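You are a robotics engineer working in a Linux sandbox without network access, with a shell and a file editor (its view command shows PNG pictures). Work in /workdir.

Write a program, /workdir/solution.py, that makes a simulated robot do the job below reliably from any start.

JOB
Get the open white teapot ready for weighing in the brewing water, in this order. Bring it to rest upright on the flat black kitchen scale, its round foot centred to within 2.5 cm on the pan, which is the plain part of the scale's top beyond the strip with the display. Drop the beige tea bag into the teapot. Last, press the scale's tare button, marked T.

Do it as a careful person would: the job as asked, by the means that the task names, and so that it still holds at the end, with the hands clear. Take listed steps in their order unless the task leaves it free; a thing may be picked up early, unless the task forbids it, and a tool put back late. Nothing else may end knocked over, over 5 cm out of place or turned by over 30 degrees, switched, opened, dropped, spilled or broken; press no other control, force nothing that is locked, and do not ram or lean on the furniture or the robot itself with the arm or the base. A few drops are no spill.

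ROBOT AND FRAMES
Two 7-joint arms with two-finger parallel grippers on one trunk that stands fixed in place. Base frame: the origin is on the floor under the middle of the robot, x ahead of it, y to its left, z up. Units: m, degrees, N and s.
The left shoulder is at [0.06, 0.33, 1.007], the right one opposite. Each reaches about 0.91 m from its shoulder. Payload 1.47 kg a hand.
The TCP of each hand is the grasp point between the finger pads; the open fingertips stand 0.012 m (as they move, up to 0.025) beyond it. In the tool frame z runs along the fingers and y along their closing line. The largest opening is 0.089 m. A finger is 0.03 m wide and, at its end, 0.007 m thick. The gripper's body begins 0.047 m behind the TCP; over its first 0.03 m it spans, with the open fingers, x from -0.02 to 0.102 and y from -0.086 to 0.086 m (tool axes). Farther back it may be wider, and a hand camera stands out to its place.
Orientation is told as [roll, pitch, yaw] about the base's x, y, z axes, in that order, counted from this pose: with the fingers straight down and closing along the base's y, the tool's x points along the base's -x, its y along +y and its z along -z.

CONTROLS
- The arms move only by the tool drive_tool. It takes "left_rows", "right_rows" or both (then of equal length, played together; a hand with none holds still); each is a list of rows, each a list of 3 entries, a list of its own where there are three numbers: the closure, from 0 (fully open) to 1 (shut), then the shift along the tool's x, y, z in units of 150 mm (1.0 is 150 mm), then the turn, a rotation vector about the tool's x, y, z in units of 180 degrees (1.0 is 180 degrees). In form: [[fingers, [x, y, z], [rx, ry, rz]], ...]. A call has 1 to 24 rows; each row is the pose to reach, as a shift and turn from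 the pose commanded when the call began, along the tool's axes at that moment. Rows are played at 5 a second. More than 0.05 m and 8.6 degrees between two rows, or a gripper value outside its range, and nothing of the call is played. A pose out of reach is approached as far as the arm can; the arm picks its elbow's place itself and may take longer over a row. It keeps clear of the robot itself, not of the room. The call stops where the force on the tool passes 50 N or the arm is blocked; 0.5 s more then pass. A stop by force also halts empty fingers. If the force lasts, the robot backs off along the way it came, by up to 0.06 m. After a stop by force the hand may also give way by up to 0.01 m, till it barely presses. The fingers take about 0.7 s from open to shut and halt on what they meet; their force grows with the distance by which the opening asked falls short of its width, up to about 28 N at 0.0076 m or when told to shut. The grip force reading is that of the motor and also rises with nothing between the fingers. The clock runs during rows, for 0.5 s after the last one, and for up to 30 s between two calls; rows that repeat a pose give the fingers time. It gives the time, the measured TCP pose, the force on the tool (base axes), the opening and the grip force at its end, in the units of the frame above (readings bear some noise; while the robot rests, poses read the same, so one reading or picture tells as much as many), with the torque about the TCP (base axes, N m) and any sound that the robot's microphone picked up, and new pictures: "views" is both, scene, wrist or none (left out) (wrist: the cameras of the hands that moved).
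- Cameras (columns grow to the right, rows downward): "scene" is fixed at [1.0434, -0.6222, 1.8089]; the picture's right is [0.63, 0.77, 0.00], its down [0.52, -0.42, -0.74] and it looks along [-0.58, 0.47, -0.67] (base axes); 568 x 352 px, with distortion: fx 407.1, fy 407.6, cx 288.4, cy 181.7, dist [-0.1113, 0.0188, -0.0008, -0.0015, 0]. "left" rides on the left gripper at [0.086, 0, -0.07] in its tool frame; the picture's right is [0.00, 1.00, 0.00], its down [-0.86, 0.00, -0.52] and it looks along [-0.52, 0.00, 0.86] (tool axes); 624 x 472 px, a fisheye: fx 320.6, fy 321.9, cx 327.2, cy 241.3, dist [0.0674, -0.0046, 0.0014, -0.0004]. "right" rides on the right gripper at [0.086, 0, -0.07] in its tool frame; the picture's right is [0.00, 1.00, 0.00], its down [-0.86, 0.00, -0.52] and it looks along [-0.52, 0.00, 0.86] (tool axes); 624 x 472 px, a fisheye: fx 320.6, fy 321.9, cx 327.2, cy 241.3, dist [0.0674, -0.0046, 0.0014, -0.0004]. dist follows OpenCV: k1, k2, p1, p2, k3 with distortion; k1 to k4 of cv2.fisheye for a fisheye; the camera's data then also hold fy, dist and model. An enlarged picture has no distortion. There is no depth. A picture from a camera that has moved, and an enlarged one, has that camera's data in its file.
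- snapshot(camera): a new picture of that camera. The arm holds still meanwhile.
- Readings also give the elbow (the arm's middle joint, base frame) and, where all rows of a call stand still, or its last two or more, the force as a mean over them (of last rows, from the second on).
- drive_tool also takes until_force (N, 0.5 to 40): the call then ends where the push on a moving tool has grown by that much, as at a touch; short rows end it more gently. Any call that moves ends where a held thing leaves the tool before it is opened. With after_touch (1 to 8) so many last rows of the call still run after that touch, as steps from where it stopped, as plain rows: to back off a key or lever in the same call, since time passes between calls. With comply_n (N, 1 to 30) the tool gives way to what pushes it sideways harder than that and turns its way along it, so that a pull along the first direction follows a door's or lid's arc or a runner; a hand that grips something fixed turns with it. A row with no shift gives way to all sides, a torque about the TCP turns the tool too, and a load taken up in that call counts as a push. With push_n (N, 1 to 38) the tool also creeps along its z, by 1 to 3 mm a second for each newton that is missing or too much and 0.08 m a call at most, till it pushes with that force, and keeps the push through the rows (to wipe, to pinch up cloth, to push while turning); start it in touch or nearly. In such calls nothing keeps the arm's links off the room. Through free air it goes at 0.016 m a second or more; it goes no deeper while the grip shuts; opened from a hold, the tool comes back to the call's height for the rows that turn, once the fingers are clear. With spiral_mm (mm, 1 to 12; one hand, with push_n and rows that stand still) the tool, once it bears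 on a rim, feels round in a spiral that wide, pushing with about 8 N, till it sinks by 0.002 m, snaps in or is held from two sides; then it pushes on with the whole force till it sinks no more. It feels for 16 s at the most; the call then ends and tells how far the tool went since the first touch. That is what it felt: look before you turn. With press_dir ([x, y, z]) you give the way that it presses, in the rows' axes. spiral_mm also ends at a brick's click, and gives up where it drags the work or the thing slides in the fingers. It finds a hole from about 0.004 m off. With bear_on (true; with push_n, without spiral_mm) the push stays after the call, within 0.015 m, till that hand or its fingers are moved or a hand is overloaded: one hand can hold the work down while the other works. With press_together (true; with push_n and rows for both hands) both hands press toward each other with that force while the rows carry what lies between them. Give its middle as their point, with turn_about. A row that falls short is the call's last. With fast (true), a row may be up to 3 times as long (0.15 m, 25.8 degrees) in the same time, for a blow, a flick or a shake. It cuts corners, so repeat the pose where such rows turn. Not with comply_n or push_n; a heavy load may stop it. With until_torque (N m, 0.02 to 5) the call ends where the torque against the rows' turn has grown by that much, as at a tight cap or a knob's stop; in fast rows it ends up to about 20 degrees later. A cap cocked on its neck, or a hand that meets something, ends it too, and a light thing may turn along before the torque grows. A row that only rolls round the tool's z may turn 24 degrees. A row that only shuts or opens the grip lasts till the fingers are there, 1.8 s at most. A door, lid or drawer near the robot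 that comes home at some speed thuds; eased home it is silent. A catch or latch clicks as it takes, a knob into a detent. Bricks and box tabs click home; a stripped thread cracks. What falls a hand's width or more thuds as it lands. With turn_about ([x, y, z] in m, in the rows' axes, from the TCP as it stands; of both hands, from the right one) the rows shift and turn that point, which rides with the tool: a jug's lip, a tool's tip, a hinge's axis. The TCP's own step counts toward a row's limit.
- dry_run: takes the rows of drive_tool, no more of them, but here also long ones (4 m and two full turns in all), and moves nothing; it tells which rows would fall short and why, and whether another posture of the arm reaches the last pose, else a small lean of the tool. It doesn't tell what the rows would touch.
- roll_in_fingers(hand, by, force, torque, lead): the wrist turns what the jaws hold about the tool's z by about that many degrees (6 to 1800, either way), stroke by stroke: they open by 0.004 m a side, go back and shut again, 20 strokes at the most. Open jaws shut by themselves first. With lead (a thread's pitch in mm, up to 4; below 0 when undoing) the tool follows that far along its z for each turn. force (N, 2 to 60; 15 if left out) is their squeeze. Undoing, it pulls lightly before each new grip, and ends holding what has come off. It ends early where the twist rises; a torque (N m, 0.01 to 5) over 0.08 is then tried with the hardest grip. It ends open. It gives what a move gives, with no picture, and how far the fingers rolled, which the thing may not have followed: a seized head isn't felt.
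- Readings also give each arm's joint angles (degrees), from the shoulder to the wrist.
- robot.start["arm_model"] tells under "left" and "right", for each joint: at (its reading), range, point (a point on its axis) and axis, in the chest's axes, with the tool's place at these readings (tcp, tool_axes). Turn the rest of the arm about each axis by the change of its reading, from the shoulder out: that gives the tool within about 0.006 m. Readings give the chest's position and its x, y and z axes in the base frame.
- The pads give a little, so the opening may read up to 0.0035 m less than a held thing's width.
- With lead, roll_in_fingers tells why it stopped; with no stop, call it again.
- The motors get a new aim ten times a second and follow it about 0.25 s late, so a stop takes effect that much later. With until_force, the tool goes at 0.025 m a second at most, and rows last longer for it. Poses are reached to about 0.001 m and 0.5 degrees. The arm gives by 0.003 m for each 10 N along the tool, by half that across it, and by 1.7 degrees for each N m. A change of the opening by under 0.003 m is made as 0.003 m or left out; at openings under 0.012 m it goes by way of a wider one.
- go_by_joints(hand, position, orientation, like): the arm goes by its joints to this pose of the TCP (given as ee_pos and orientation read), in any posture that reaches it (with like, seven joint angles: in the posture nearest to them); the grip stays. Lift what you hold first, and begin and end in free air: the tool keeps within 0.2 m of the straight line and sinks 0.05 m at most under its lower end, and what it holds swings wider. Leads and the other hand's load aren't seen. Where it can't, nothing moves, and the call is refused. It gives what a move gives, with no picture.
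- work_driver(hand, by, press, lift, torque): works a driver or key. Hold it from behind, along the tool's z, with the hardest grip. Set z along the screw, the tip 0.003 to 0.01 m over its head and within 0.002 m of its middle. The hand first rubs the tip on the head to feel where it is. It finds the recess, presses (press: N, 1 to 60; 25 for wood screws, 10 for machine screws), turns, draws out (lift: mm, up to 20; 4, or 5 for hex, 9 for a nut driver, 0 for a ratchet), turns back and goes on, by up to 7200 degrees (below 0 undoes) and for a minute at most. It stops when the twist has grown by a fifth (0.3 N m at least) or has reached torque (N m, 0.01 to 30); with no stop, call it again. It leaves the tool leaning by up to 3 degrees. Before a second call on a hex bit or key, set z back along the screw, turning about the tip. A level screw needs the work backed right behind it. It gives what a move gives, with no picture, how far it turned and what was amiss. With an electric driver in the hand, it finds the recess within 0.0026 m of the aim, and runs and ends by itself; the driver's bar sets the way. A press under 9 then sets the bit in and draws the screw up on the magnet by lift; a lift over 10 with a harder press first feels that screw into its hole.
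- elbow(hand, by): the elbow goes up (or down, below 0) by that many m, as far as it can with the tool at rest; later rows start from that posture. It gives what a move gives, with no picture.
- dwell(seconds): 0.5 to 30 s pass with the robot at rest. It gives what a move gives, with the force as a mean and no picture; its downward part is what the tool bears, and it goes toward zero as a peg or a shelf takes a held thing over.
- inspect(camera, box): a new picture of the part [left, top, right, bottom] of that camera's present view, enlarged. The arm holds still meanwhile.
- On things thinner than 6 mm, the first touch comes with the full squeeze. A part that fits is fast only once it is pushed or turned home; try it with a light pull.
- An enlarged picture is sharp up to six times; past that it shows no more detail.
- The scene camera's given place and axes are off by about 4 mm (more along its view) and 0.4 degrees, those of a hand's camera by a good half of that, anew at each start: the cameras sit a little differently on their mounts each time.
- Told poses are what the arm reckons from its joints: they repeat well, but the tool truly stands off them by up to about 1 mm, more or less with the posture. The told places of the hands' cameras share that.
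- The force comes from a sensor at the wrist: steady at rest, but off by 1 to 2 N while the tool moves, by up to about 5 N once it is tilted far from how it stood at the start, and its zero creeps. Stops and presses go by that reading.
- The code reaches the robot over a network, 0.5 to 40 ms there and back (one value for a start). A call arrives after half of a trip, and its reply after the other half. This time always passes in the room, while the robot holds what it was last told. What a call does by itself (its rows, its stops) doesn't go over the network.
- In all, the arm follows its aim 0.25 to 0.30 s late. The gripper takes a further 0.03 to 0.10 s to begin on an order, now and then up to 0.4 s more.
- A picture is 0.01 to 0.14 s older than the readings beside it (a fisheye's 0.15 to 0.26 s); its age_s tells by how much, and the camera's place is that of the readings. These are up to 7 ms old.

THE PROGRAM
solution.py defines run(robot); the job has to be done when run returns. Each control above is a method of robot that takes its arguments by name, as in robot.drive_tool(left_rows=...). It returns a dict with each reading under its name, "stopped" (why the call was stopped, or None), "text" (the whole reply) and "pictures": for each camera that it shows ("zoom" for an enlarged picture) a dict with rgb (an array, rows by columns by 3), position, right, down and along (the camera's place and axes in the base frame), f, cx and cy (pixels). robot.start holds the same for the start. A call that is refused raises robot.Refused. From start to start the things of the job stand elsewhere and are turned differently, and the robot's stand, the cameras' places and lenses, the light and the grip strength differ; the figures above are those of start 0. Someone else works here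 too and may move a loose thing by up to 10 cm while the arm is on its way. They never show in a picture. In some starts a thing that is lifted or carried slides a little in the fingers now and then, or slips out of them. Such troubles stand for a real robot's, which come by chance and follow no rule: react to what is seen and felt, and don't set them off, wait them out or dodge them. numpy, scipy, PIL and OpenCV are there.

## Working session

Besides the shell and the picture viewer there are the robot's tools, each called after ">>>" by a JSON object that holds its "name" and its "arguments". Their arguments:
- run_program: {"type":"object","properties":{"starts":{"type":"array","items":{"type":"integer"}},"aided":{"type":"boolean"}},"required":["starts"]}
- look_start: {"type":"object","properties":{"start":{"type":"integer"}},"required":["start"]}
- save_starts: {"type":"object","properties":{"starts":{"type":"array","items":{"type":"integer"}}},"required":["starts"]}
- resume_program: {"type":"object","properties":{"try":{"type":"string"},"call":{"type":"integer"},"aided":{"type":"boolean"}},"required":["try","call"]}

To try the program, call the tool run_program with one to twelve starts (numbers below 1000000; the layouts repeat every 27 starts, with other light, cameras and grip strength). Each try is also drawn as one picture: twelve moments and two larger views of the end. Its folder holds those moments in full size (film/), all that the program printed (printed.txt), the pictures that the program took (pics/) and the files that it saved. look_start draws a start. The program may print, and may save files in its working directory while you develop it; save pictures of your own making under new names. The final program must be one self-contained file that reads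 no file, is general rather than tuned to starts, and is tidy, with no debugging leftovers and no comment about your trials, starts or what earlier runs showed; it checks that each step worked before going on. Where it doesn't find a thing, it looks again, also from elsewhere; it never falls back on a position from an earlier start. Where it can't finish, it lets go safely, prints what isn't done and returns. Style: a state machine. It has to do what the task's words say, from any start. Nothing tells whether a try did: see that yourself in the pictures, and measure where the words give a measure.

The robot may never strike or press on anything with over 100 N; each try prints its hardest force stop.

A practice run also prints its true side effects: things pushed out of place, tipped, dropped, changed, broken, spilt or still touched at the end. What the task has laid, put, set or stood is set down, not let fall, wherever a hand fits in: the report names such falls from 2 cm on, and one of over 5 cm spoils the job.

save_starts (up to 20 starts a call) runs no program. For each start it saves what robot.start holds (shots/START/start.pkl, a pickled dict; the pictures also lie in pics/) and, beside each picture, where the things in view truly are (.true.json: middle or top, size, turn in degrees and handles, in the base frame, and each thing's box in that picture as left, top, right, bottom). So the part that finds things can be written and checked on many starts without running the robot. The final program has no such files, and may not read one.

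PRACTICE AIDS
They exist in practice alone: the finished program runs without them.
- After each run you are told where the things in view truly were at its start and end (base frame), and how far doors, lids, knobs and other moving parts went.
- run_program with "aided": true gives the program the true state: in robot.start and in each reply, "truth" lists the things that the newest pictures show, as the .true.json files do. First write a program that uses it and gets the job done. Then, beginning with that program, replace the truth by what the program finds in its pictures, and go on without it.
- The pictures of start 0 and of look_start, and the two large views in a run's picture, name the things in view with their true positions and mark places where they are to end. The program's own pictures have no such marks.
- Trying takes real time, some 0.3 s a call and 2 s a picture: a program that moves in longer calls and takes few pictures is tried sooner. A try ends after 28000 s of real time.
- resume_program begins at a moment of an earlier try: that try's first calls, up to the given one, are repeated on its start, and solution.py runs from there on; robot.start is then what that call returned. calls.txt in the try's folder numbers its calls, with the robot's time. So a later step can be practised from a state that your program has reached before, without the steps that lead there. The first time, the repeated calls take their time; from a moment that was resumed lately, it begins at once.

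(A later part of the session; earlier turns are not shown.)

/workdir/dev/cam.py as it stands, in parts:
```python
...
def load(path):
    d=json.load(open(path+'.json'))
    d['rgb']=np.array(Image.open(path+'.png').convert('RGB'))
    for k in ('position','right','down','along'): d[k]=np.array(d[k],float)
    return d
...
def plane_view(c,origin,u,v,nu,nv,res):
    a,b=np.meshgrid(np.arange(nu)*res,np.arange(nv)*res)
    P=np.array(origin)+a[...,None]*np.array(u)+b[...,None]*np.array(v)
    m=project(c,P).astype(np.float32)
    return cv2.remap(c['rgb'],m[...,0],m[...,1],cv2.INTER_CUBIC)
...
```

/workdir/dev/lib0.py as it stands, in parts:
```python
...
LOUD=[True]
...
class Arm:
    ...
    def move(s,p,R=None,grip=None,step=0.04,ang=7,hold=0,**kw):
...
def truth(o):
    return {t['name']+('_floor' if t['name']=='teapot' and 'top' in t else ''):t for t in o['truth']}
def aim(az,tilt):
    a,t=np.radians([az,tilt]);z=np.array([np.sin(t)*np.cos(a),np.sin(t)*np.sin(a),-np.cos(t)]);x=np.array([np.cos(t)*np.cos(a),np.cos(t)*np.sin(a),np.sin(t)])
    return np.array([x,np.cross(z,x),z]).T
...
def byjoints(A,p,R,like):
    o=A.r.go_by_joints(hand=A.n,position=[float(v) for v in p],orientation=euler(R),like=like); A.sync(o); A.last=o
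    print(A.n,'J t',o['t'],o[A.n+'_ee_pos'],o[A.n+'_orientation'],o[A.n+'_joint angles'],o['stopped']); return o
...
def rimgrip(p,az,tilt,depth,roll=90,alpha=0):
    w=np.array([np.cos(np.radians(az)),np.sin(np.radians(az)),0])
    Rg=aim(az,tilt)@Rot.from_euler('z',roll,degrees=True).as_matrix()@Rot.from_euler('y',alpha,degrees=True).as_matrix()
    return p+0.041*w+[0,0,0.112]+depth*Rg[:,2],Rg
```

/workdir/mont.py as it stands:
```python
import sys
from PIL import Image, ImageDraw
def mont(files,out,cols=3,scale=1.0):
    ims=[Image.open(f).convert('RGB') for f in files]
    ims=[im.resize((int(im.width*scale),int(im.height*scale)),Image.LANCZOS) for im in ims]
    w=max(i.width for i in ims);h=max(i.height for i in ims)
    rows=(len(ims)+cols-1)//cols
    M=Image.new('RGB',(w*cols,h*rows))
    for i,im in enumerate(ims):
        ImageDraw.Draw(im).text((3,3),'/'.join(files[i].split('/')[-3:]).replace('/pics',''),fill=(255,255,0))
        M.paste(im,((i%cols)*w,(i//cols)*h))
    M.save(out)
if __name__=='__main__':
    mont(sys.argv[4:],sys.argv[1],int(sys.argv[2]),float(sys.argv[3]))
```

```bash
cd /workdir; cat > dev/aided.py <<'E'
SH={'left':np.array([0.06,0.33]),'right':np.array([0.06,-0.33])}
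def azim(d): return np.degrees(np.arctan2(d[1],d[0]))
def clo(w): return 1-w/0.0888
def tpot(o):
    t=truth(o)['teapot']; az=t['yaw']+180
    u=np.array([np.cos(np.radians(az)),np.sin(np.radians(az)),0]); p=np.array(t['centre'])-0.004*u; p[2]=t['centre'][2]-0.059
    return p,t
def st(tag,A,o,F0=None):
    n=A.n; s=f"{tag} t{o['t']} dp{np.round((np.array(o[n+'_ee_pos'])-A.p)*1000).astype(int)} F{np.round(np.subtract(o[n+'_contact_force'],F0[0] if F0 else 0),1)} T{np.round(np.subtract(o[n+'_ft_torque'],F0[1] if F0 else 0),2)} w{o[n+'_gripper_width']} g{o[n+'_grasp_force']}"
    if o.get('truth'):
        T=truth(o)
        if 'teapot' in T: s+=f" pot{T['teapot']['centre']} {T['teapot']['yaw']} {T['teapot']['tilt']}"
        if 'tea bag' in T: s+=f" bag{T['tea bag']['centre']}"
    extra=[l for l in o['text'].split('\n') if not l.startswith(('t:','left_','right_','chest','left joints','right joints'))]
    print(s,o['stopped'] or '',extra or '')
def carry(robot,A,goal,az1=None):
    n=A.n
    for k in range(4):
        p,t=tpot(robot.snapshot(camera='scene'))
        az=azim(p[:2]-SH[n]); az2=azim(goal[:2]-SH[n]); az=az+np.clip((az2-az)/2,-10,10)
        g,Rg=rimgrip(p,az,41,-0.010)
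        if k==0:
            A.move(g-0.15*Rg[:,2],Rg,grip=clo(0.026),views='both')
        o=A.move(g-0.06*Rg[:,2],Rg,grip=clo(0.026),hold=1,views='both'); st('pre',A,o)
        if np.linalg.norm(tpot(o)[0]-p)<0.004: break
        A.move(A.p+[0,0,0.04])
        if np.linalg.norm(tpot(o)[0][:2]-SH[n])>0.8: return False
    F0=(o[n+'_contact_force'],o[n+'_ft_torque'])
    o=A.move(g,Rg,step=0.01,until_force=4,views='both'); st('in',A,o,F0)
    o=A.move(g,Rg,grip=1,hold=4,views='both'); st('shut',A,o,F0)
    g,Rg=rimgrip(p+[0,0,0.014],az,46,-0.010)
    o=A.move(g,Rg,step=0.005,hold=2,views='both'); st('lift',A,o,F0)
    d=goal-p; d[2]=0; D=np.linalg.norm(d); az2=az2+np.clip(az-az2,-10,10)
    if goal[2]>p[2]+0.01:
        mid=goal-d/D*0.16; mid[2]=p[2]+0.014
        o=A.move(*rimgrip(mid,az,46,-0.01),step=0.02,hold=2,views='both'); st('mid',A,o,F0)
        mid[2]=goal[2]+0.014
        o=A.move(*rimgrip(mid,az,46,-0.01),step=0.01)
    o=A.move(*rimgrip(goal+[0,0,0.014],az2,46,-0.01),step=0.02,hold=2,views='both'); st('over',A,o,F0)
    o=A.move(A.p-[0,0,0.025],step=0.003,until_force=4,views='both'); st('down',A,o,F0)
    o=A.move(A.p,grip=clo(0.022),hold=3,views='both'); st('open',A,o,F0)
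    o=A.move(A.p-0.06*A.R[:,2],step=0.01,views='both'); st('out',A,o,F0)
    A.move(A.p-0.04*A.R[:,2]+[0,0,0.04])
    return True
def run(robot):
    LOUD[0]=False
    s0=robot.start
    L=Arm(robot,'left',s0);R=Arm(robot,'right',s0)
    homeR=([0.5,-0.2,1.2],aim(10,35)); homeL=([0.5,0.24,1.2],aim(-5,35))
    byjoints(R,*homeR,[15,-20,0,110,0,55,5])
    byjoints(L,*homeL,[-10,-20,0,110,0,55,-5])
    o=robot.snapshot(camera='left'); T=truth(o); pan=np.array(T['kitchen scale pan']['top'])
    robot.snapshot(camera='right')
    for k in range(4):
        p,t=tpot(robot.snapshot(camera='scene'))
        if np.linalg.norm(p-pan)<0.012: break
        if np.linalg.norm(p[:2]-SH['left'])>0.795:
            L.move(*homeL,grip=0); R.move(*homeR)
            carry(robot,R,np.array([pan[0]-0.055,pan[1]-0.2,p[2]])); R.move(*homeR,grip=0,views='wrist')
        else:
            R.move([0.42,-0.33,1.15],aim(35,55),views='wrist')
            carry(robot,L,pan)
    o=L.move(pan+[-0.1,0,0.25],aim(-10,45),grip=0,views='both'); st('check',L,o)
    for k in range(3):
        b=truth(robot.snapshot(camera='scene'))['tea bag']; c=np.array(b['corners']); bag=np.array(b['centre']); az=azim(c[2]-c[1]); az=(az+90)%180-90
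        Rg=aim(az,40)
        if k==0: L.move(bag+[-0.14,0,0.25],aim(0,40),views='both')
        tip=lambda q:q-Rg@[-0.015,0,0.021]
        o=L.move(tip(bag+[-0.03,0,0.06]),Rg,grip=clo(0.066),views='both'); st('prebag',L,o)
        if np.linalg.norm(np.array(truth(o)['tea bag']['centre'])-bag)<0.003: break
    o=L.move(tip(bag+[0,0,0.015]),Rg,views='both')
    o=L.move(tip(bag+[0,0,-0.012]),Rg,step=0.003,until_force=3,views='wrist'); st('touch',L,o); print(np.round(L.p-tip(bag),4))
    o=L.move(L.p+[0,0,0.003]); 
    o=L.move(L.p,grip=1,hold=4,views='both'); st('shut',L,o)
    o=L.move(L.p+[-0.02,0,0.05],step=0.02,views='both'); st('lift',L,o)
    p,t=tpot(robot.snapshot(camera='scene'))
    o=L.move([L.p[0],L.p[1],p[2]+0.18],step=0.03); 
    Rg=aim(-12,45)
    o=L.move(tip(p+[0,0,0.16]),Rg,step=0.03,views='both'); st('above',L,o)
    o=L.move(tip(p+[0,0,0.118]),Rg,step=0.01,views='both'); st('low',L,o)
    o=L.move(L.p,grip=clo(0.055),hold=3,views='both'); st('drop',L,o)
    o=L.move(p+[-0.03,0,0.2],aim(-12,45),grip=0,views='both'); st('look',L,o)
    L.move(*homeL,views='wrist')
    bt=np.array(T['kitchen scale tare button']['handles'][0]) if 'kitchen scale tare button' in T else pan+[-0.106,-0.052,0.003]
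    Rg=aim(35,45); tip=lambda q:q-Rg@[-0.015,0,0.025]
    o=R.move(tip(bt+[-0.06,-0.04,0.12]),Rg,grip=0,views='both')
    o=R.move(tip(bt+[-0.01,-0.01,0.04]),Rg,grip=1,hold=3,views='both')
    o=R.move(tip(bt+[0,0,0.01]),Rg,hold=1,views='wrist');st('pre',R,o)
    o=R.move(tip(bt+[0,0,-0.008]),Rg,step=0.002,until_force=8,views='both');st('press',R,o); print(np.round(R.p-tip(bt),4))
    o=R.move(tip(bt+[-0.01,-0.01,0.04]),Rg,views='both');st('up',R,o)
    o=R.move(tip(bt+[-0.06,-0.04,0.12]),Rg,grip=0,views='both')
    R.move(*homeR,views='both')
E
cat dev/lib0.py dev/aided.py > solution.py
```

```text
(no output)
```

>>> {"name": "run_program", "arguments": {"starts": [22], "aided": true}}

```text
start 22: the program ran to its end; ended at 138 s after 78 calls; force stops 0; side effects: none; picture: runs/011_start22/film.png
truly, at the start (base frame, m): teapot middle [0.725, -0.212, 0.969], turned -180.0 degrees; kitchen scale pan top [0.778, 0.129, 0.928], turned -92.0 degrees; tea bag middle [0.7, 0.32, 0.915]; kitchen scale tare button middle [0.672, 0.078, 0.929], slid to -0.0 (shut 0.0, open 0.002)
truly, at the end (base frame, m): teapot middle [0.775, 0.132, 0.987], turned -175.0 degrees; kitchen scale tare button middle [0.672, 0.078, 0.929], slid to -0.0 (shut 0.0, open 0.002); large cup button middle [0.788, 0.344, 1.09], slid to -0.0 (shut 0.0, open 0.002); small cup button middle [0.788, 0.37, 1.09], slid to -0.0 (shut 0.0, open 0.002); power button middle [0.788, 0.452, 1.09], slid to -0.0 (shut 0.0, open 0.002); coffee machine lid middle [0.842, 0.4, 1.145], turned to -0.0 degrees (shut 0.0, open 100.0); kitchen scale middle [0.76, 0.13, 0.919], turned -92.0 degrees; dishwasher program dial middle [0.641, 0.194, 0.777], turned to 0.0 degrees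 (shut 0.0, open 240.0)
truly, parts that move: kitchen scale tare button slides from 0 (shut) to 2 (open) mm: -0 at the start, -0 to 2 on the way, -0 at the end; large cup button slides from 0 (shut) to 2 (open) mm: -0 at the start, -0 to -0 on the way, -0 at the end; small cup button slides from 0 (shut) to 2 (open) mm: -0 at the start, -0 to -0 on the way, -0 at the end; power button slides from 0 (shut) to 2 (open) mm: -0 at the start, -0 to -0 on the way, -0 at the end; coffee machine lid turns from 0 (shut) to 100 (open) degrees: -0 at the start, -0 to -0 on the way, -0 at the end; dishwasher program dial turns from 0 (shut) to 240 (open) degrees: 0 at the start, 0 to 0 on the way, 0 at the end; microwave power dial turns from 0 (shut) to 180 (open) degrees: 180 at the start, 180 to 180 on the way, 180 at the end; microwave timer dial turns from 0 (shut) to 300 (open) degrees: 0 at the start, 0 to 0 on the way, 0 at the end
he force on the tool changed by as much as was asked; the commanded pose now lies on the row's line, as far along as the tool got ["stopped in row 6 (left hand): the force on the tool changed by as much as was asked; the commanded pose now lies on the row's line, as far along as the tool got"]
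open t91.8 dp[ 1 -1  2] F[ 2.9 -0.9  2.4] T[ 0.09  0.15 -0.04] w0.0211 g0.0 pot[0.78, 0.13, 0.987] -175.0 0 bag[0.7, 0.32, 0.915]  
out t93.6 dp[0 0 0] F[ 0.3  0.1 -0.5] T[-0.03 -0.02 -0.03] w0.0221 g0.1 pot[0.775, 0.132, 0.987] -175.0 0 bag[0.7, 0.32, 0.915]  
check t98.2 dp[ 0  0 -1] F[-0.2  0.3 -0.2] T[-0.04 -0.04 -0.02] w0.0888 g0.1 pot[0.775, 0.132, 0.987] -175.0 0 bag[0.7, 0.32, 0.915]  
prebag t101.9 dp[0 0 0] F[ 0.   0.2 -0.1] T[-0.04  0.01 -0.01] w0.0656 g0.1 pot[0.775, 0.132, 0.987] -175.0 0 bag[0.7, 0.32, 0.915]  
touch t105.5 dp[0 0 0] F[-0.4  0.2  0.9] T[-0.04  0.    0.  ] w0.0656 g0.6 pot[0.775, 0.132, 0.987] -175.0 0 bag[0.7, 0.32, 0.915] stopped in row 10 (left hand): the force on the tool changed by as much as was asked; the commanded pose now lies on the row's line, as far along as the tool got ["stopped in row 10 (left hand): the force on the tool changed by as much as was asked; the commanded pose now lies on the row's line, as far along as the tool got"]
[ 0.0001 -0.0003 -0.006 ]
shut t112.6 dp[0 1 1] F[0.1 0.4 2.7] T[-0.05 -0.03 -0.03] w0.0032 g6.0 pot[0.775, 0.132, 0.987] -175.0 0 bag[0.702, 0.32, 0.915]  ['heard: rip']
lift t113.9 dp[0 0 0] F[-0.3  0.4  0.1] T[-0.05 -0.02 -0.04] w0.0029 g6.2 pot[0.775, 0.132, 0.987] -175.0 0 bag[0.682, 0.32, 0.962]  
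above t117.7 dp[0 0 0] F[-0.2  0.4  0. ] T[-0.04 -0.03 -0.03] w0.0029 g5.7 pot[0.775, 0.132, 0.987] -175.0 0 bag[0.772, 0.131, 1.089]  
low t120.1 dp[0 0 1] F[-0.2  0.2  0.1] T[-0.03 -0.02 -0.01] w0.0029 g6.1 pot[0.775, 0.132, 0.987] -175.0 0 bag[0.772, 0.131, 1.048]  
drop t122.7 dp[0 1 0] F[0.1 0.2 0.2] T[-0.02  0.02 -0.02] w0.0547 g0.2 pot[0.775, 0.132, 0.987] -175.0 0 bag[0.766, 0.136, 0.941]  
look t123.8 dp[-1  0  0] F[-0.2  0.2  0.3] T[-0.02  0.   -0.01] w0.0888 g0.1 pot[0.775, 0.132, 0.987] -175.0 0 bag[0.766, 0.136, 0.941]  
pre t131.4 dp[-1  0  0] F[-1.6  0.4  0. ] T[-0.04 -0.17 -0.13] w0.0 g19.7 pot[0.775, 0.132, 0.987] -175.0 0  
press t134.0 dp[0 0 0] F[-3.2 -0.2  5.3] T[-0.02 -0.13 -0.11] w0.0 g17.6 pot[0.775, 0.132, 0.987] -175.0 0  ['heard: click']
[-0.0006  0.0002 -0.0038]
up t135.1 dp[ 0  0 -4] F[-1.6  0.3 -0.1] T[-0.03 -0.17 -0.12] w0.0 g20.1 pot[0.775, 0.132, 0.987] -175.0 0
```

```bash
cd /workdir; cut -c1-250 $(ls -d runs/* | tail -1)/printed.txt | head -24
```

```text
right J t 3.2 [0.4999, -0.1998, 1.1999] [0.3, 35.0, -169.9] [23.1, -27.5, -3.3, 118.9, -9.1, 54.2, 12.8] None
left J t 6.8 [0.5, 0.2394, 1.2003] [0.4, 34.9, 175.3] [-0.7, -29.9, 10.4, 120.2, 3.2, 54.4, 4.0] None
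pre t13.1 dp[0 1 0] F[-0.9  0.1  0.4] T[-0.02 -0.06 -0.03] w0.0259 g0.2 pot[0.725, -0.212, 0.969] -180.0 0 bag[0.7, 0.32, 0.915]  
in t16.2 dp[0 0 0] F[1.1 0.5 1. ] T[-0.05  0.06 -0.03] w0.0256 g0.0 pot[0.724, -0.212, 0.969] -180.0 0 bag[0.7, 0.32, 0.915] stopped in row 6 (right hand): the force on the tool changed by as much as was asked; the commanded pose now lies on the row'
shut t17.8 dp[0 1 4] F[0.2 1.2 4. ] T[ 0.06 -0.32  0.01] w0.0067 g23.9 pot[0.725, -0.211, 0.97] 179.0 2 bag[0.7, 0.32, 0.915]  
lift t19.6 dp[-1 -1 -2] F[-0.1  0.4 -6.3] T[ 0.02 -0.14 -0.05] w0.0064 g23.3 pot[0.727, -0.212, 0.978] 179.0 0 bag[0.7, 0.32, 0.915]  
over t22.3 dp[-1 -1 -2] F[-0.2  0.3 -6.3] T[ 0.03 -0.13 -0.04] w0.0061 g23.5 pot[0.728, -0.071, 0.978] 180.0 0 bag[0.7, 0.32, 0.915]  
down t24.1 dp[0 0 0] F[ 0.8  0.7 -2.9] T[ 0.01 -0.23  0.03] w0.0061 g23.4 pot[0.728, -0.071, 0.969] 180.0 0 bag[0.7, 0.32, 0.915] stopped in row 6 (right hand): the force on the tool changed by as much as was asked; the commanded pose now lies on the
open t25.6 dp[1 0 3] F[2.3 1.1 2.5] T[-0.06  0.16 -0.03] w0.0211 g0.0 pot[0.724, -0.071, 0.969] -179.0 0 bag[0.7, 0.32, 0.915]  
out t27.4 dp[ 0  0 -1] F[-0.1 -0.1 -0.4] T[ 0.02 -0.04  0.01] w0.0221 g0.0 pot[0.718, -0.072, 0.969] -177.0 0 bag[0.7, 0.32, 0.915]  
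pre t39.5 dp[ 1  2 -1] F[0.1 0.1 0.2] T[-0.01  0.02 -0.01] w0.0259 g0.0 pot[0.751, -0.135, 0.969] -178.0 0 bag[0.7, 0.32, 0.915]  
pre t51.0 dp[0 0 0] F[-1.   0.2  0. ] T[-0.01 -0.12 -0.04] w0.0256 g0.2 pot[0.751, -0.135, 0.969] -178.0 0 bag[0.7, 0.32, 0.915]  
in t54.1 dp[0 0 0] F[-0.1  0.   1.1] T[-0.06  0.1  -0.01] w0.0256 g0.1 pot[0.752, -0.135, 0.969] -178.0 0 bag[0.7, 0.32, 0.915] stopped in row 6 (right hand): the force on the tool changed by as much as was asked; the commanded pose now lies on the r
shut t55.7 dp[0 0 4] F[-0.1  0.1  5. ] T[ 0.06 -0.2  -0.07] w0.0067 g24.2 pot[0.753, -0.135, 0.97] -178.0 1 bag[0.7, 0.32, 0.915]  
lift t57.3 dp[ 0  0 -1] F[ 0.   0.1 -6.2] T[ 0.05 -0.09 -0.02] w0.0064 g24.6 pot[0.754, -0.134, 0.978] -178.0 0 bag[0.7, 0.32, 0.915]  
over t59.0 dp[0 0 0] F[ 0.1 -0.1 -6.1] T[ 0.05 -0.07  0.  ] w0.0064 g24.1 pot[0.73, -0.07, 0.978] -178.0 0 bag[0.7, 0.32, 0.915]  
down t60.8 dp[0 0 0] F[ 0.8  0.1 -3.7] T[ 0.04 -0.1  -0.03] w0.0061 g23.5 pot[0.729, -0.07, 0.969] -178.0 0 bag[0.7, 0.32, 0.915] stopped in row 6 (right hand): the force on the tool changed by as much as was asked; the commanded pose now lies on the
open t62.4 dp[2 0 4] F[2.4 0.5 2.6] T[-0.02  0.16 -0.01] w0.0211 g0.0 pot[0.725, -0.071, 0.969] -177.0 0 bag[0.7, 0.32, 0.915]  
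out t64.2 dp[0 0 0] F[ 0.1 -0.1  0.1] T[0.01 0.04 0.01] w0.0221 g0.0 pot[0.719, -0.072, 0.969] -176.0 0 bag[0.7, 0.32, 0.915]  
pre t76.9 dp[ 0  0 -1] F[-0.3  0.2  0. ] T[-0.03 -0.05  0.  ] w0.0256 g0.1 pot[0.719, -0.072, 0.969] -176.0 0 bag[0.7, 0.32, 0.915]  
in t80.1 dp[0 0 0] F[ 0.4 -0.5  1.6] T[0.04 0.15 0.02] w0.0256 g0.0 pot[0.72, -0.072, 0.969] -176.0 0 bag[0.7, 0.32, 0.915] stopped in row 6 (left hand): the force on the tool changed by as much as was asked; the commanded pose now lies on the row's 
shut t81.7 dp[0 1 6] F[0.2 0.2 6.4] T[-0.01 -0.18 -0.03] w0.0067 g23.8 pot[0.721, -0.073, 0.97] -174.0 1 bag[0.7, 0.32, 0.915]  
lift t83.3 dp[ 0  0 -4] F[ 0.3 -0.3 -6.3] T[-0.05 -0.07  0.01] w0.0064 g24.2 pot[0.722, -0.074, 0.974] -174.0 0 bag[0.7, 0.32, 0.915]  
mid t84.8 dp[-1  0 -1] F[ 0.4 -0.2 -6.1] T[-0.07 -0.04 -0.01] w0.0064 g24.1 pot[0.737, -0.026, 0.977] -174.0 0 bag[0.7, 0.32, 0.915]  
```

```bash
cd /workdir; python3 - <<'E'
import glob,sys
sys.path.insert(0,'.')
from mont import mont
l=sorted(glob.glob('runs/011_start22/pics/*left.png')); r=sorted(glob.glob('runs/011_start22/pics/*right.png'))
print([x[-12:-9] for x in l],[x[-13:-10] for x in r])
mont([l[1],l[3],l[8],l[-11],l[-7],l[-6],l[-5],l[-2],r[-6],r[-4],r[-3],r[-2]],'pics/a.png',4,0.75)
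E
```

```text
['000', '004', '024', '025', '046', '047', '048', '049', '050', '051', '053', '054', '055', '056', '058', '060', '061', '062', '063', '065', '066', '069', '070', '071', '072', '073'] ['000', '005', '010', '011', '012', '013', '014', '015', '016', '017', '018', '020', '022', '032', '033', '034', '035', '036', '037', '038', '039', '040', '042', '044', '074', '075', '076', '077', '078', '079', '080']
```

View /workdir/pics/a.png

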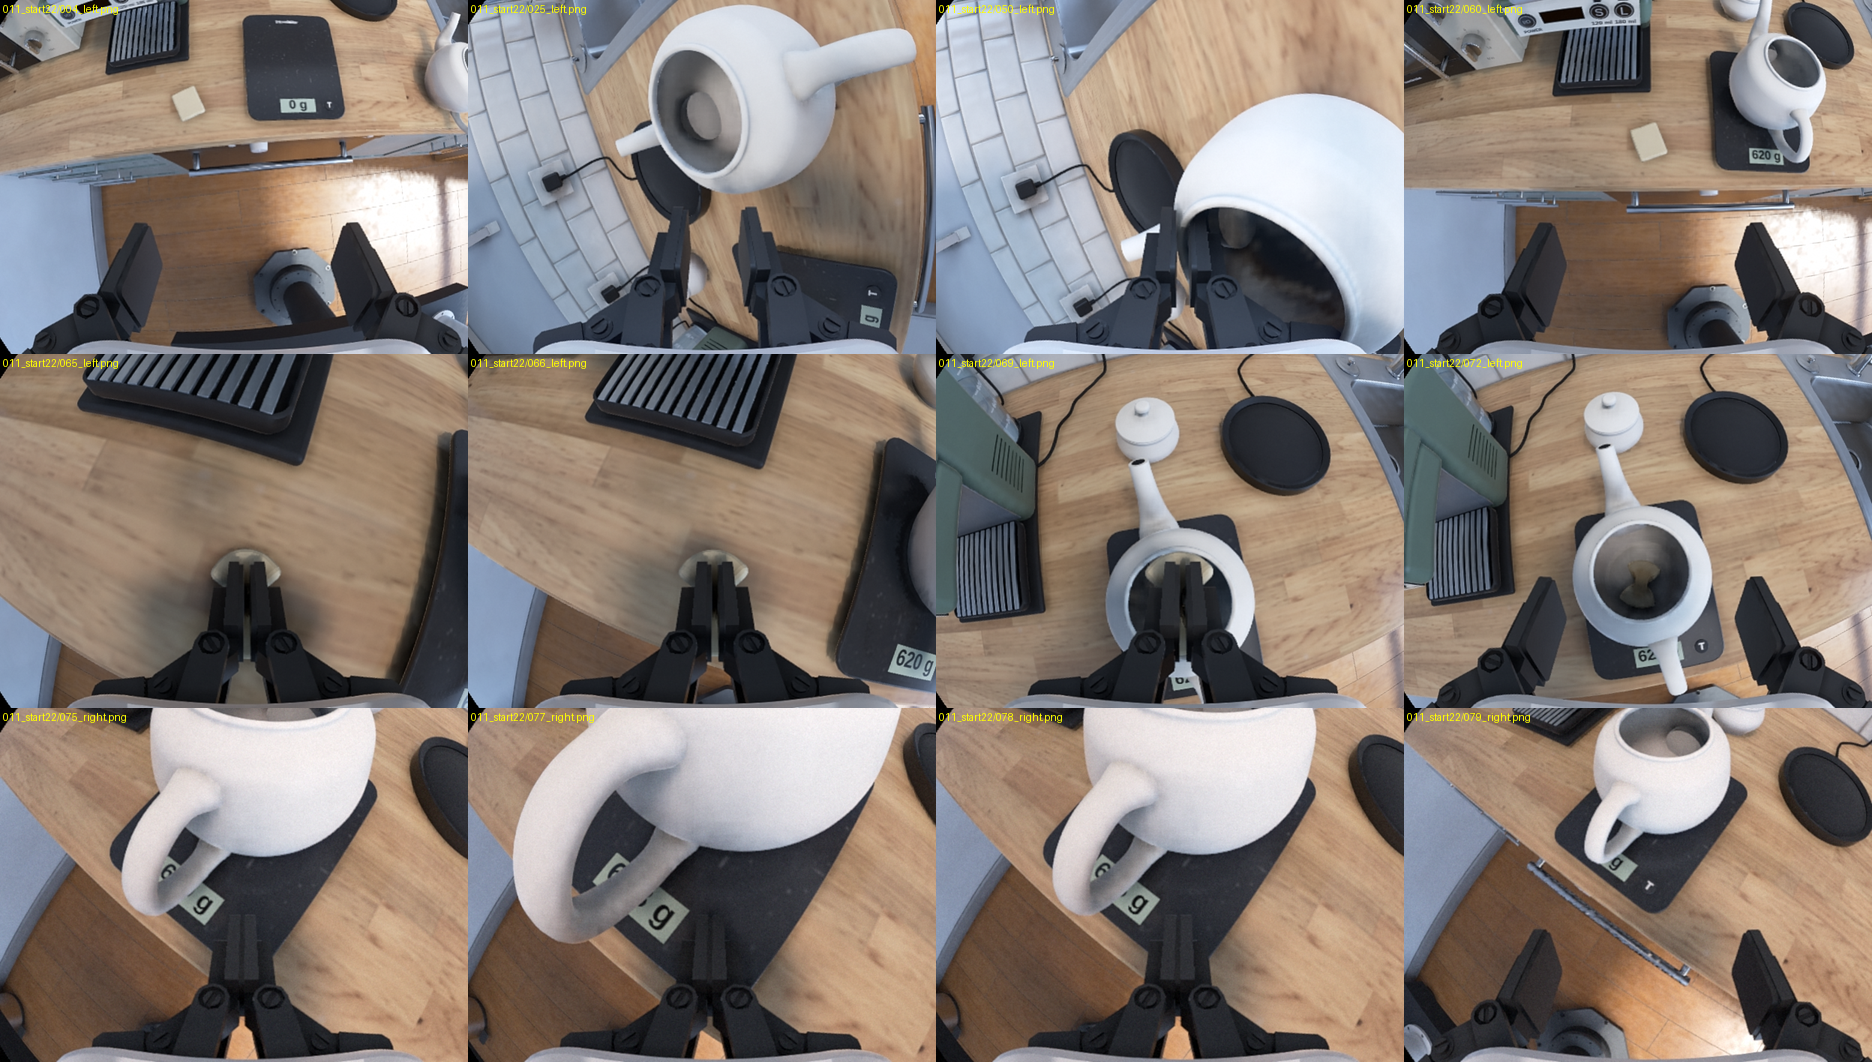

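```bash
cd /workdir; python3 - <<'E'
import sys; sys.path.insert(0,'dev')
from cam import *
P='runs/011_start22/pics/'
ims=[plane_view(load(P+n),[0.72,0.19,0.928],[0,-1,0],[-1,0,0],300,160,0.0005) for n in ['004_left','060_left','073_left','074_right','078_right','079_right','080_right','080_scene']]
Image.fromarray(np.vstack([np.hstack(ims[:4]),np.hstack(ims[4:])])).save('pics/a.png')
E
cat dev/lib0.py dev/aided.py > solution.py; cat >> solution.py <<'E'
def run(robot):
    LOUD[0]=False
    s0=robot.start
    L=Arm(robot,'left',s0);R=Arm(robot,'right',s0)
    homeR=([0.5,-0.2,1.2],aim(10,35)); homeL=([0.5,0.24,1.2],aim(-5,35))
    byjoints(R,*homeR,[15,-20,0,110,0,55,5])
    byjoints(L,*homeL,[-10,-20,0,110,0,55,-5])
    for w,tilt in [(0.039,40),(0.036,40),(0.033,40),(0.030,40),(0.026,40),(0.02,40),(0.012,40)]:
        for k in range(3):
            b=truth(robot.snapshot(camera='scene'))['tea bag']; c=np.array(b['corners']); bag=np.array(b['centre']); az=azim(c[2]-c[1]); az=(az+90)%180-90
            Rg=aim(az,tilt)
            tip=lambda q:q-Rg@[-0.015,0,0.021]
            o=L.move(tip(bag+[-0.01,0,0.04]),Rg,grip=clo(0.062),views='both')
            if np.linalg.norm(np.array(truth(o)['tea bag']['centre'])-bag)<0.003: break
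        L.move(tip(bag+[-0.003,0,0.01]),Rg)
        o=L.move(tip(bag+[-0.003,0,-0.012]),Rg,step=0.002,until_force=3); print(np.round(L.p-tip(bag),4))
        o=L.move(L.p+[0,0,0.003]); z=L.p.copy()
        o=L.move(L.p,grip=clo(w),hold=3,views='wrist'); st(f'shut{w}',L,o)
        o=L.move(L.p+[0,0,0.04],step=0.02,hold=5,views='both'); st('lift',L,o)
        o=L.move(z,step=0.01); L.move(z,grip=clo(0.062),hold=3)
E
```

```text
(no output)
```

View /workdir/pics/a.png

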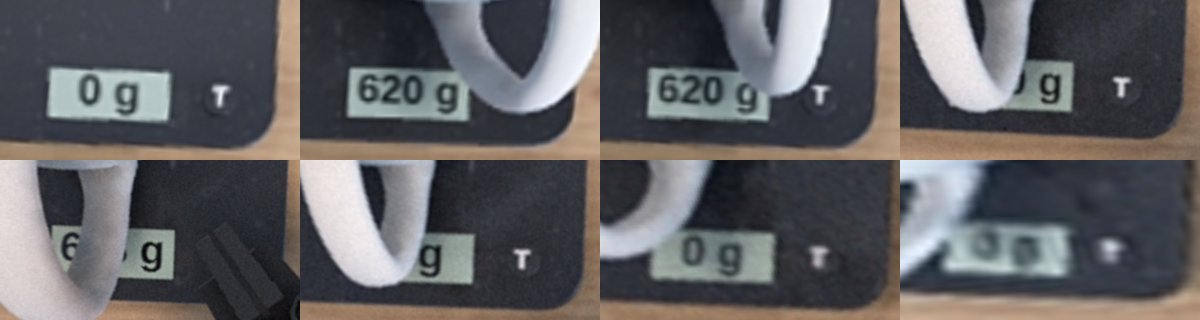

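>>> {"name": "run_program", "arguments": {"starts": [1], "aided": true}}

```text
start 1: the program ran to its end; ended at 100 s after 65 calls; force stops 0; side effects: none; picture: runs/012_start1/film.png
truly, at the start (base frame, m): teapot middle [0.622, -0.117, 0.969], turned -180.0 degrees; kitchen scale pan top [0.678, 0.129, 0.928], turned -92.0 degrees; tea bag middle [0.6, 0.32, 0.915]; kitchen scale tare button middle [0.572, 0.078, 0.929], slid to -0.0 (shut 0.0, open 0.002)
truly, at the end (base frame, m): teapot middle [0.622, -0.117, 0.969], turned -180.0 degrees; kitchen scale pan top [0.678, 0.129, 0.928], turned -92.0 degrees; tea bag middle [0.6, 0.332, 0.917]; teapot top [0.618, -0.117, 0.918], turned -180.0 degrees; kitchen scale tare button middle [0.572, 0.078, 0.929], slid to -0.0 (shut 0.0, open 0.002); drip tray middle [0.754, 0.4, 0.936], turned -90.0 degrees; large cup button middle [0.688, 0.344, 1.09], slid to -0.0 (shut 0.0, open 0.002); kitchen scale middle [0.66, 0.13, 0.919], turned -92.0 degrees; coffee machine lid middle [0.742, 0.4, 1.145], turned to -0.0 degrees (shut 0.0, open 100.0); pod coffee machine middle [0.862, 0.4, 1.029], turned -90.0 degrees; microwave timer dial middle [0.75, 0.612, 1.007], turned to 0.0 degrees (shut 0.0, open 300.0); microwave power dial middle [0.75, 0.612, 1.104], turned to 180.0 degrees (shut 0.0, open 180.0); sugar bowl middle [0.9, 0.13, 0.942], turned 90.0 degrees; sugar bowl lid middle [0.9, 0.13, 0.986], turned 90.0 degrees; water tank middle [0.982, 0.4, 1.026], turned -90.0 degrees
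truly, parts that move: kitchen scale tare button slides from 0 (shut) to 2 (open) mm: -0 at the start, -0 to -0 on the way, -0 at the end; large cup button slides from 0 (shut) to 2 (open) mm: -0 at the start, -0 to -0 on the way, -0 at the end; small cup button slides from 0 (shut) to 2 (open) mm: -0 at the start, -0 to -0 on the way, -0 at the end; coffee machine lid turns from 0 (shut) to 100 (open) degrees: -0 at the start, -0 to -0 on the way, -0 at the end; power button slides from 0 (shut) to 2 (open) mm: -0 at the start, -0 to -0 on the way, -0 at the end; dishwasher program dial turns from 0 (shut) to 240 (open) degrees: 0 at the start, 0 to 0 on the way, 0 at the end; microwave timer dial turns from 0 (shut) to 300 (open) degrees: 0 at the start, 0 to 0 on the way, 0 at the end; microwave power dial turns from 0 (shut) to 180 (open) degrees: 180 at the start, 180 to 180 on the way, 180 at the end
right J t 3.7 [0.5001, -0.1997, 1.1999] [-0.2, 35.0, -170.4] [23.0, -27.5, -3.3, 119.0, -8.7, 54.1, 12.8] None
left J t 7.2 [0.4996, 0.2399, 1.1997] [0.1, 35.0, 175.1] [-1.0, -30.1, 10.6, 120.5, 3.1, 54.2, 4.0] None
[-0.0023  0.0009 -0.0049]
shut0.039 t15.2 dp[0 0 0] F[-0.4  0.6 -0.5] T[-0.05 -0.08 -0.09] w0.0389 g0.1 pot[0.622, -0.117, 0.969] -180.0 0 bag[0.6, 0.322, 0.915]  
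lift t17.4 dp[ 0 -1  0] F[-0.5  0.7 -0.6] T[-0.06 -0.1  -0.12] w0.0389 g0.4 pot[0.622, -0.117, 0.969] -180.0 0 bag[0.6, 0.321, 0.95]  
[-0.0035 -0.0007 -0.005 ]
shut0.036 t27.5 dp[0 0 0] F[-0.3  1.  -0.3] T[-0.1  -0.07 -0.14] w0.0347 g0.2 pot[0.622, -0.117, 0.969] -180.0 0 bag[0.6, 0.323, 0.915]  
lift t29.7 dp[1 0 0] F[-0.8  1.1 -0.5] T[-0.11 -0.12 -0.15] w0.0347 g0.8 pot[0.622, -0.117, 0.969] -180.0 0 bag[0.601, 0.323, 0.949]  
[-0.0028 -0.0001 -0.0049]
shut0.033 t40.2 dp[0 0 0] F[-0.5  0.7 -0.5] T[-0.05 -0.1  -0.11] w0.0328 g0.0 pot[0.622, -0.117, 0.969] -180.0 0 bag[0.6, 0.324, 0.915]  
lift t42.3 dp[0 0 0] F[-0.7  0.9 -0.4] T[-0.09 -0.09 -0.13] w0.0328 g0.3 pot[0.622, -0.117, 0.969] -180.0 0 bag[0.601, 0.324, 0.948]  
[-0.003   0.0004 -0.0049]
shut0.03 t52.8 dp[0 0 0] F[-0.2  0.9  0.9] T[-0.05 -0.06 -0.12] w0.0301 g0.4 pot[0.622, -0.117, 0.969] -180.0 0 bag[0.601, 0.327, 0.915]  
lift t54.9 dp[0 0 0] F[-0.7  1.  -0.3] T[-0.11 -0.09 -0.16] w0.0301 g0.4 pot[0.622, -0.117, 0.969] -180.0 0 bag[0.6, 0.327, 0.947]  
[-0.003  -0.0003 -0.0049]
shut0.026 t69.2 dp[0 0 0] F[0.  0.8 1. ] T[-0.04 -0.14 -0.13] w0.0265 g0.5 pot[0.622, -0.117, 0.969] -180.0 0 bag[0.601, 0.329, 0.915]  
lift t71.4 dp[0 0 0] F[-0.5  0.9 -0.6] T[-0.09 -0.1  -0.13] w0.0265 g0.7 pot[0.622, -0.117, 0.969] -180.0 0 bag[0.601, 0.329, 0.948]  
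[-0.0032  0.     -0.005 ]
shut0.02 t82.1 dp[0 0 1] F[-1.2  1.2  2. ] T[-0.07 -0.09 -0.13] w0.018 g1.3 pot[0.622, -0.117, 0.969] -180.0 0 bag[0.6, 0.331, 0.915]  
lift t84.3 dp[0 0 0] F[-0.4  0.7 -0.5] T[-0.07 -0.08 -0.1 ] w0.0176 g0.1 pot[0.622, -0.117, 0.969] -180.0 0 bag[0.6, 0.331, 0.948]  
[-0.003   0.0003 -0.0059]
shut0.012 t94.7 dp[0 0 1] F[-0.1  0.8  1.8] T[-0.05 -0.07 -0.11] w0.0101 g1.6 pot[0.622, -0.117, 0.969] -180.0 0 bag[0.6, 0.333, 0.916]  
lift t96.9 dp[0 0 0] F[-0.2  1.  -0.7] T[-0.08 -0.07 -0.12] w0.0095 g1.2 pot[0.622, -0.117, 0.969] -180.0 0 bag[0.599, 0.332, 0.952]
```

```bash
cd /workdir; python3 - <<'E'
import glob
from PIL import Image
l=sorted(glob.glob('runs/012_start1/pics/*left.png'))[1:]
M=Image.new('RGB',(7*240,3*220))
for i,f in enumerate(l[:21]):
    M.paste(Image.open(f).crop((207,170,447,390)),((i//3)*240,(i%3)*220))
M.save('pics/a.png')
E
```

```text
(no output)
```

View /workdir/pics/a.png

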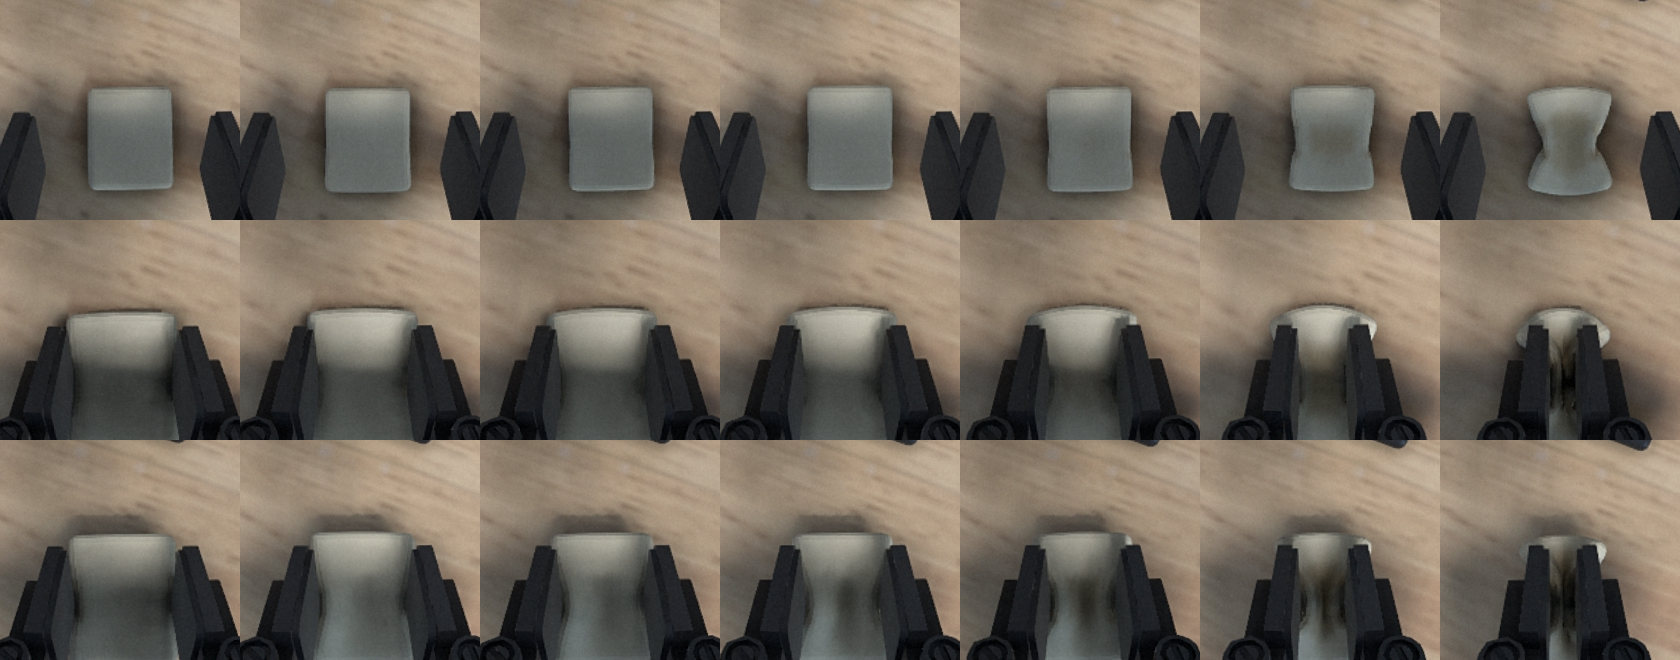

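```bash
cd /workdir; python3 - <<'E'
s=open('dev/aided.py').read()
a=s.index('def carry');b=s.index('def run')
s=s[:a]+'''def carry(robot,A,goal,D=-0.003):
    n=A.n
    for k in range(4):
        p,t=tpot(robot.snapshot(camera='scene'))
        az=azim(p[:2]-SH[n]); az2=azim(goal[:2]-SH[n]); az=az+np.clip((az2-az)/2,-10,10)
        g,Rg=rimgrip(p,az,35,D)
        if k==0:
            A.move(g-0.15*Rg[:,2],Rg,grip=clo(0.023),views='both')
        o=A.move(g-0.06*Rg[:,2],Rg,grip=clo(0.023),hold=1,views='both')
        if np.linalg.norm(tpot(o)[0]-p)<0.004: break
        print('MOVED',np.round(tpot(o)[0]-p,3))
        A.move(A.p+[0,0,0.04])
        if np.linalg.norm(tpot(o)[0][:2]-SH[n])>0.77: return False
    F0=(o[n+'_contact_force'],o[n+'_ft_torque'])
    o=A.move(g,Rg,step=0.01,until_force=4,views='both'); st('in',A,o,F0)
    o=A.move(*rimgrip(p,az,40,D),grip=clo(0.014),ang=2,views='none')
    o=A.move(*rimgrip(p,az,45,D),grip=1,ang=2,hold=3,views='both'); st('shut',A,o,F0)
    held=lambda o:o[n+'_gripper_width']>0.002 and not o['stopped']
    def lost():
        print('LOST'); A.move(A.p,grip=clo(0.016),hold=2); o=A.move(A.p-0.08*A.R[:,2],views='both'); st('lost',A,o,F0); A.move(A.p+[0,0,0.04],views='both')
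    o=A.move(*rimgrip(p+[0,0,0.016],az,46,D),step=0.005,hold=2,views='both'); st('lift',A,o,F0)
    if not held(o): return lost()
    d=goal-p; d[2]=0; Dd=np.linalg.norm(d); az2=az2+np.clip(az-az2,-10,10)
    if goal[2]>p[2]+0.01:
        mid=goal-d/Dd*0.16; mid[2]=p[2]+0.016
        o=A.move(*rimgrip(mid,az,46,D),step=0.02,hold=2,views='both'); st('mid',A,o,F0)
        if not held(o): return lost()
        mid[2]=goal[2]+0.016
        o=A.move(*rimgrip(mid,az,46,D),step=0.01)
        if not held(o): st('raise',A,o,F0); return lost()
    o=A.move(*rimgrip(goal+[0,0,0.016],az2,46,D),step=0.02,hold=2,views='both'); st('over',A,o,F0)
    if not held(o): return lost()
    robot.snapshot(camera='right' if n=='left' else 'left')
    o=A.move(A.p-[0,0,0.025],step=0.003,until_force=5,views='both'); st('down',A,o,F0)
    q=goal.copy(); q[2]+=A.p[2]-rimgrip(goal,az2,46,D)[0][2]
    o=A.move(*rimgrip(q,az2,42,D),grip=clo(0.014),ang=1.5,views='none')
    o=A.move(*rimgrip(q,az2,36,D),grip=clo(0.02),ang=2,hold=1,views='both'); st('open',A,o,F0)
    o=A.move(A.p-0.06*A.R[:,2],step=0.01,views='both'); st('out',A,o,F0)
    A.move(A.p-0.04*A.R[:,2]+[0,0,0.02],views='wrist')
    return True
'''+s[b:]
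s=s.replace("homeR=([0.5,-0.2,1.2],aim(10,35)); homeL=([0.5,0.24,1.2],aim(-5,35))","homeR=([0.5,-0.15,1.2],aim(10,52)); homeL=([0.5,0.24,1.2],aim(-5,52))")
s=s.replace(">0.795",">0.77").replace("pan[0]-0.055,pan[1]-0.2,","pan[0]-0.075,pan[1]-0.19,")
s=s.replace("o=L.move(L.p,grip=1,hold=4,views='both'); st('shut',L,o)","o=L.move(L.p,grip=clo(0.034),hold=3,views='both'); st('shut',L,o)")
s=s.replace("Rg=aim(35,45); tip","Rg=aim(45,45); tip")
s=s.replace("print(s,o['stopped'] or '',extra or '')","print(s,[e[:60] for e in extra] or '')")
s=s.replace("print(np.round(L.p-tip(bag),4))","").replace("print(np.round(R.p-tip(bt),4))","")
s=s.replace("    R.move(*homeR,views='both')\n","    R.move([pan[0]-0.3,pan[1]-0.08,1.07],aim(20,65),views='wrist')\n    R.move(*homeR,views='both')\n")
s=s.replace("o=L.move(tip(bag+[-0.03,0,0.06]),Rg,grip=clo(0.066),views='both'); st('prebag',L,o)","o=L.move(tip(bag+[-0.03,0,0.06]),Rg,grip=clo(0.066),views='both')")
s=s.replace("-bag)<0.003: break\n","-bag)<0.003: break\n        print('BAGMOVED',np.round(np.array(truth(o)['tea bag']['centre'])-bag,3))\n")
open('dev/aided.py','w').write(s)
E
cat dev/lib0.py dev/aided.py > solution.py
```

```text
(no output)
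```

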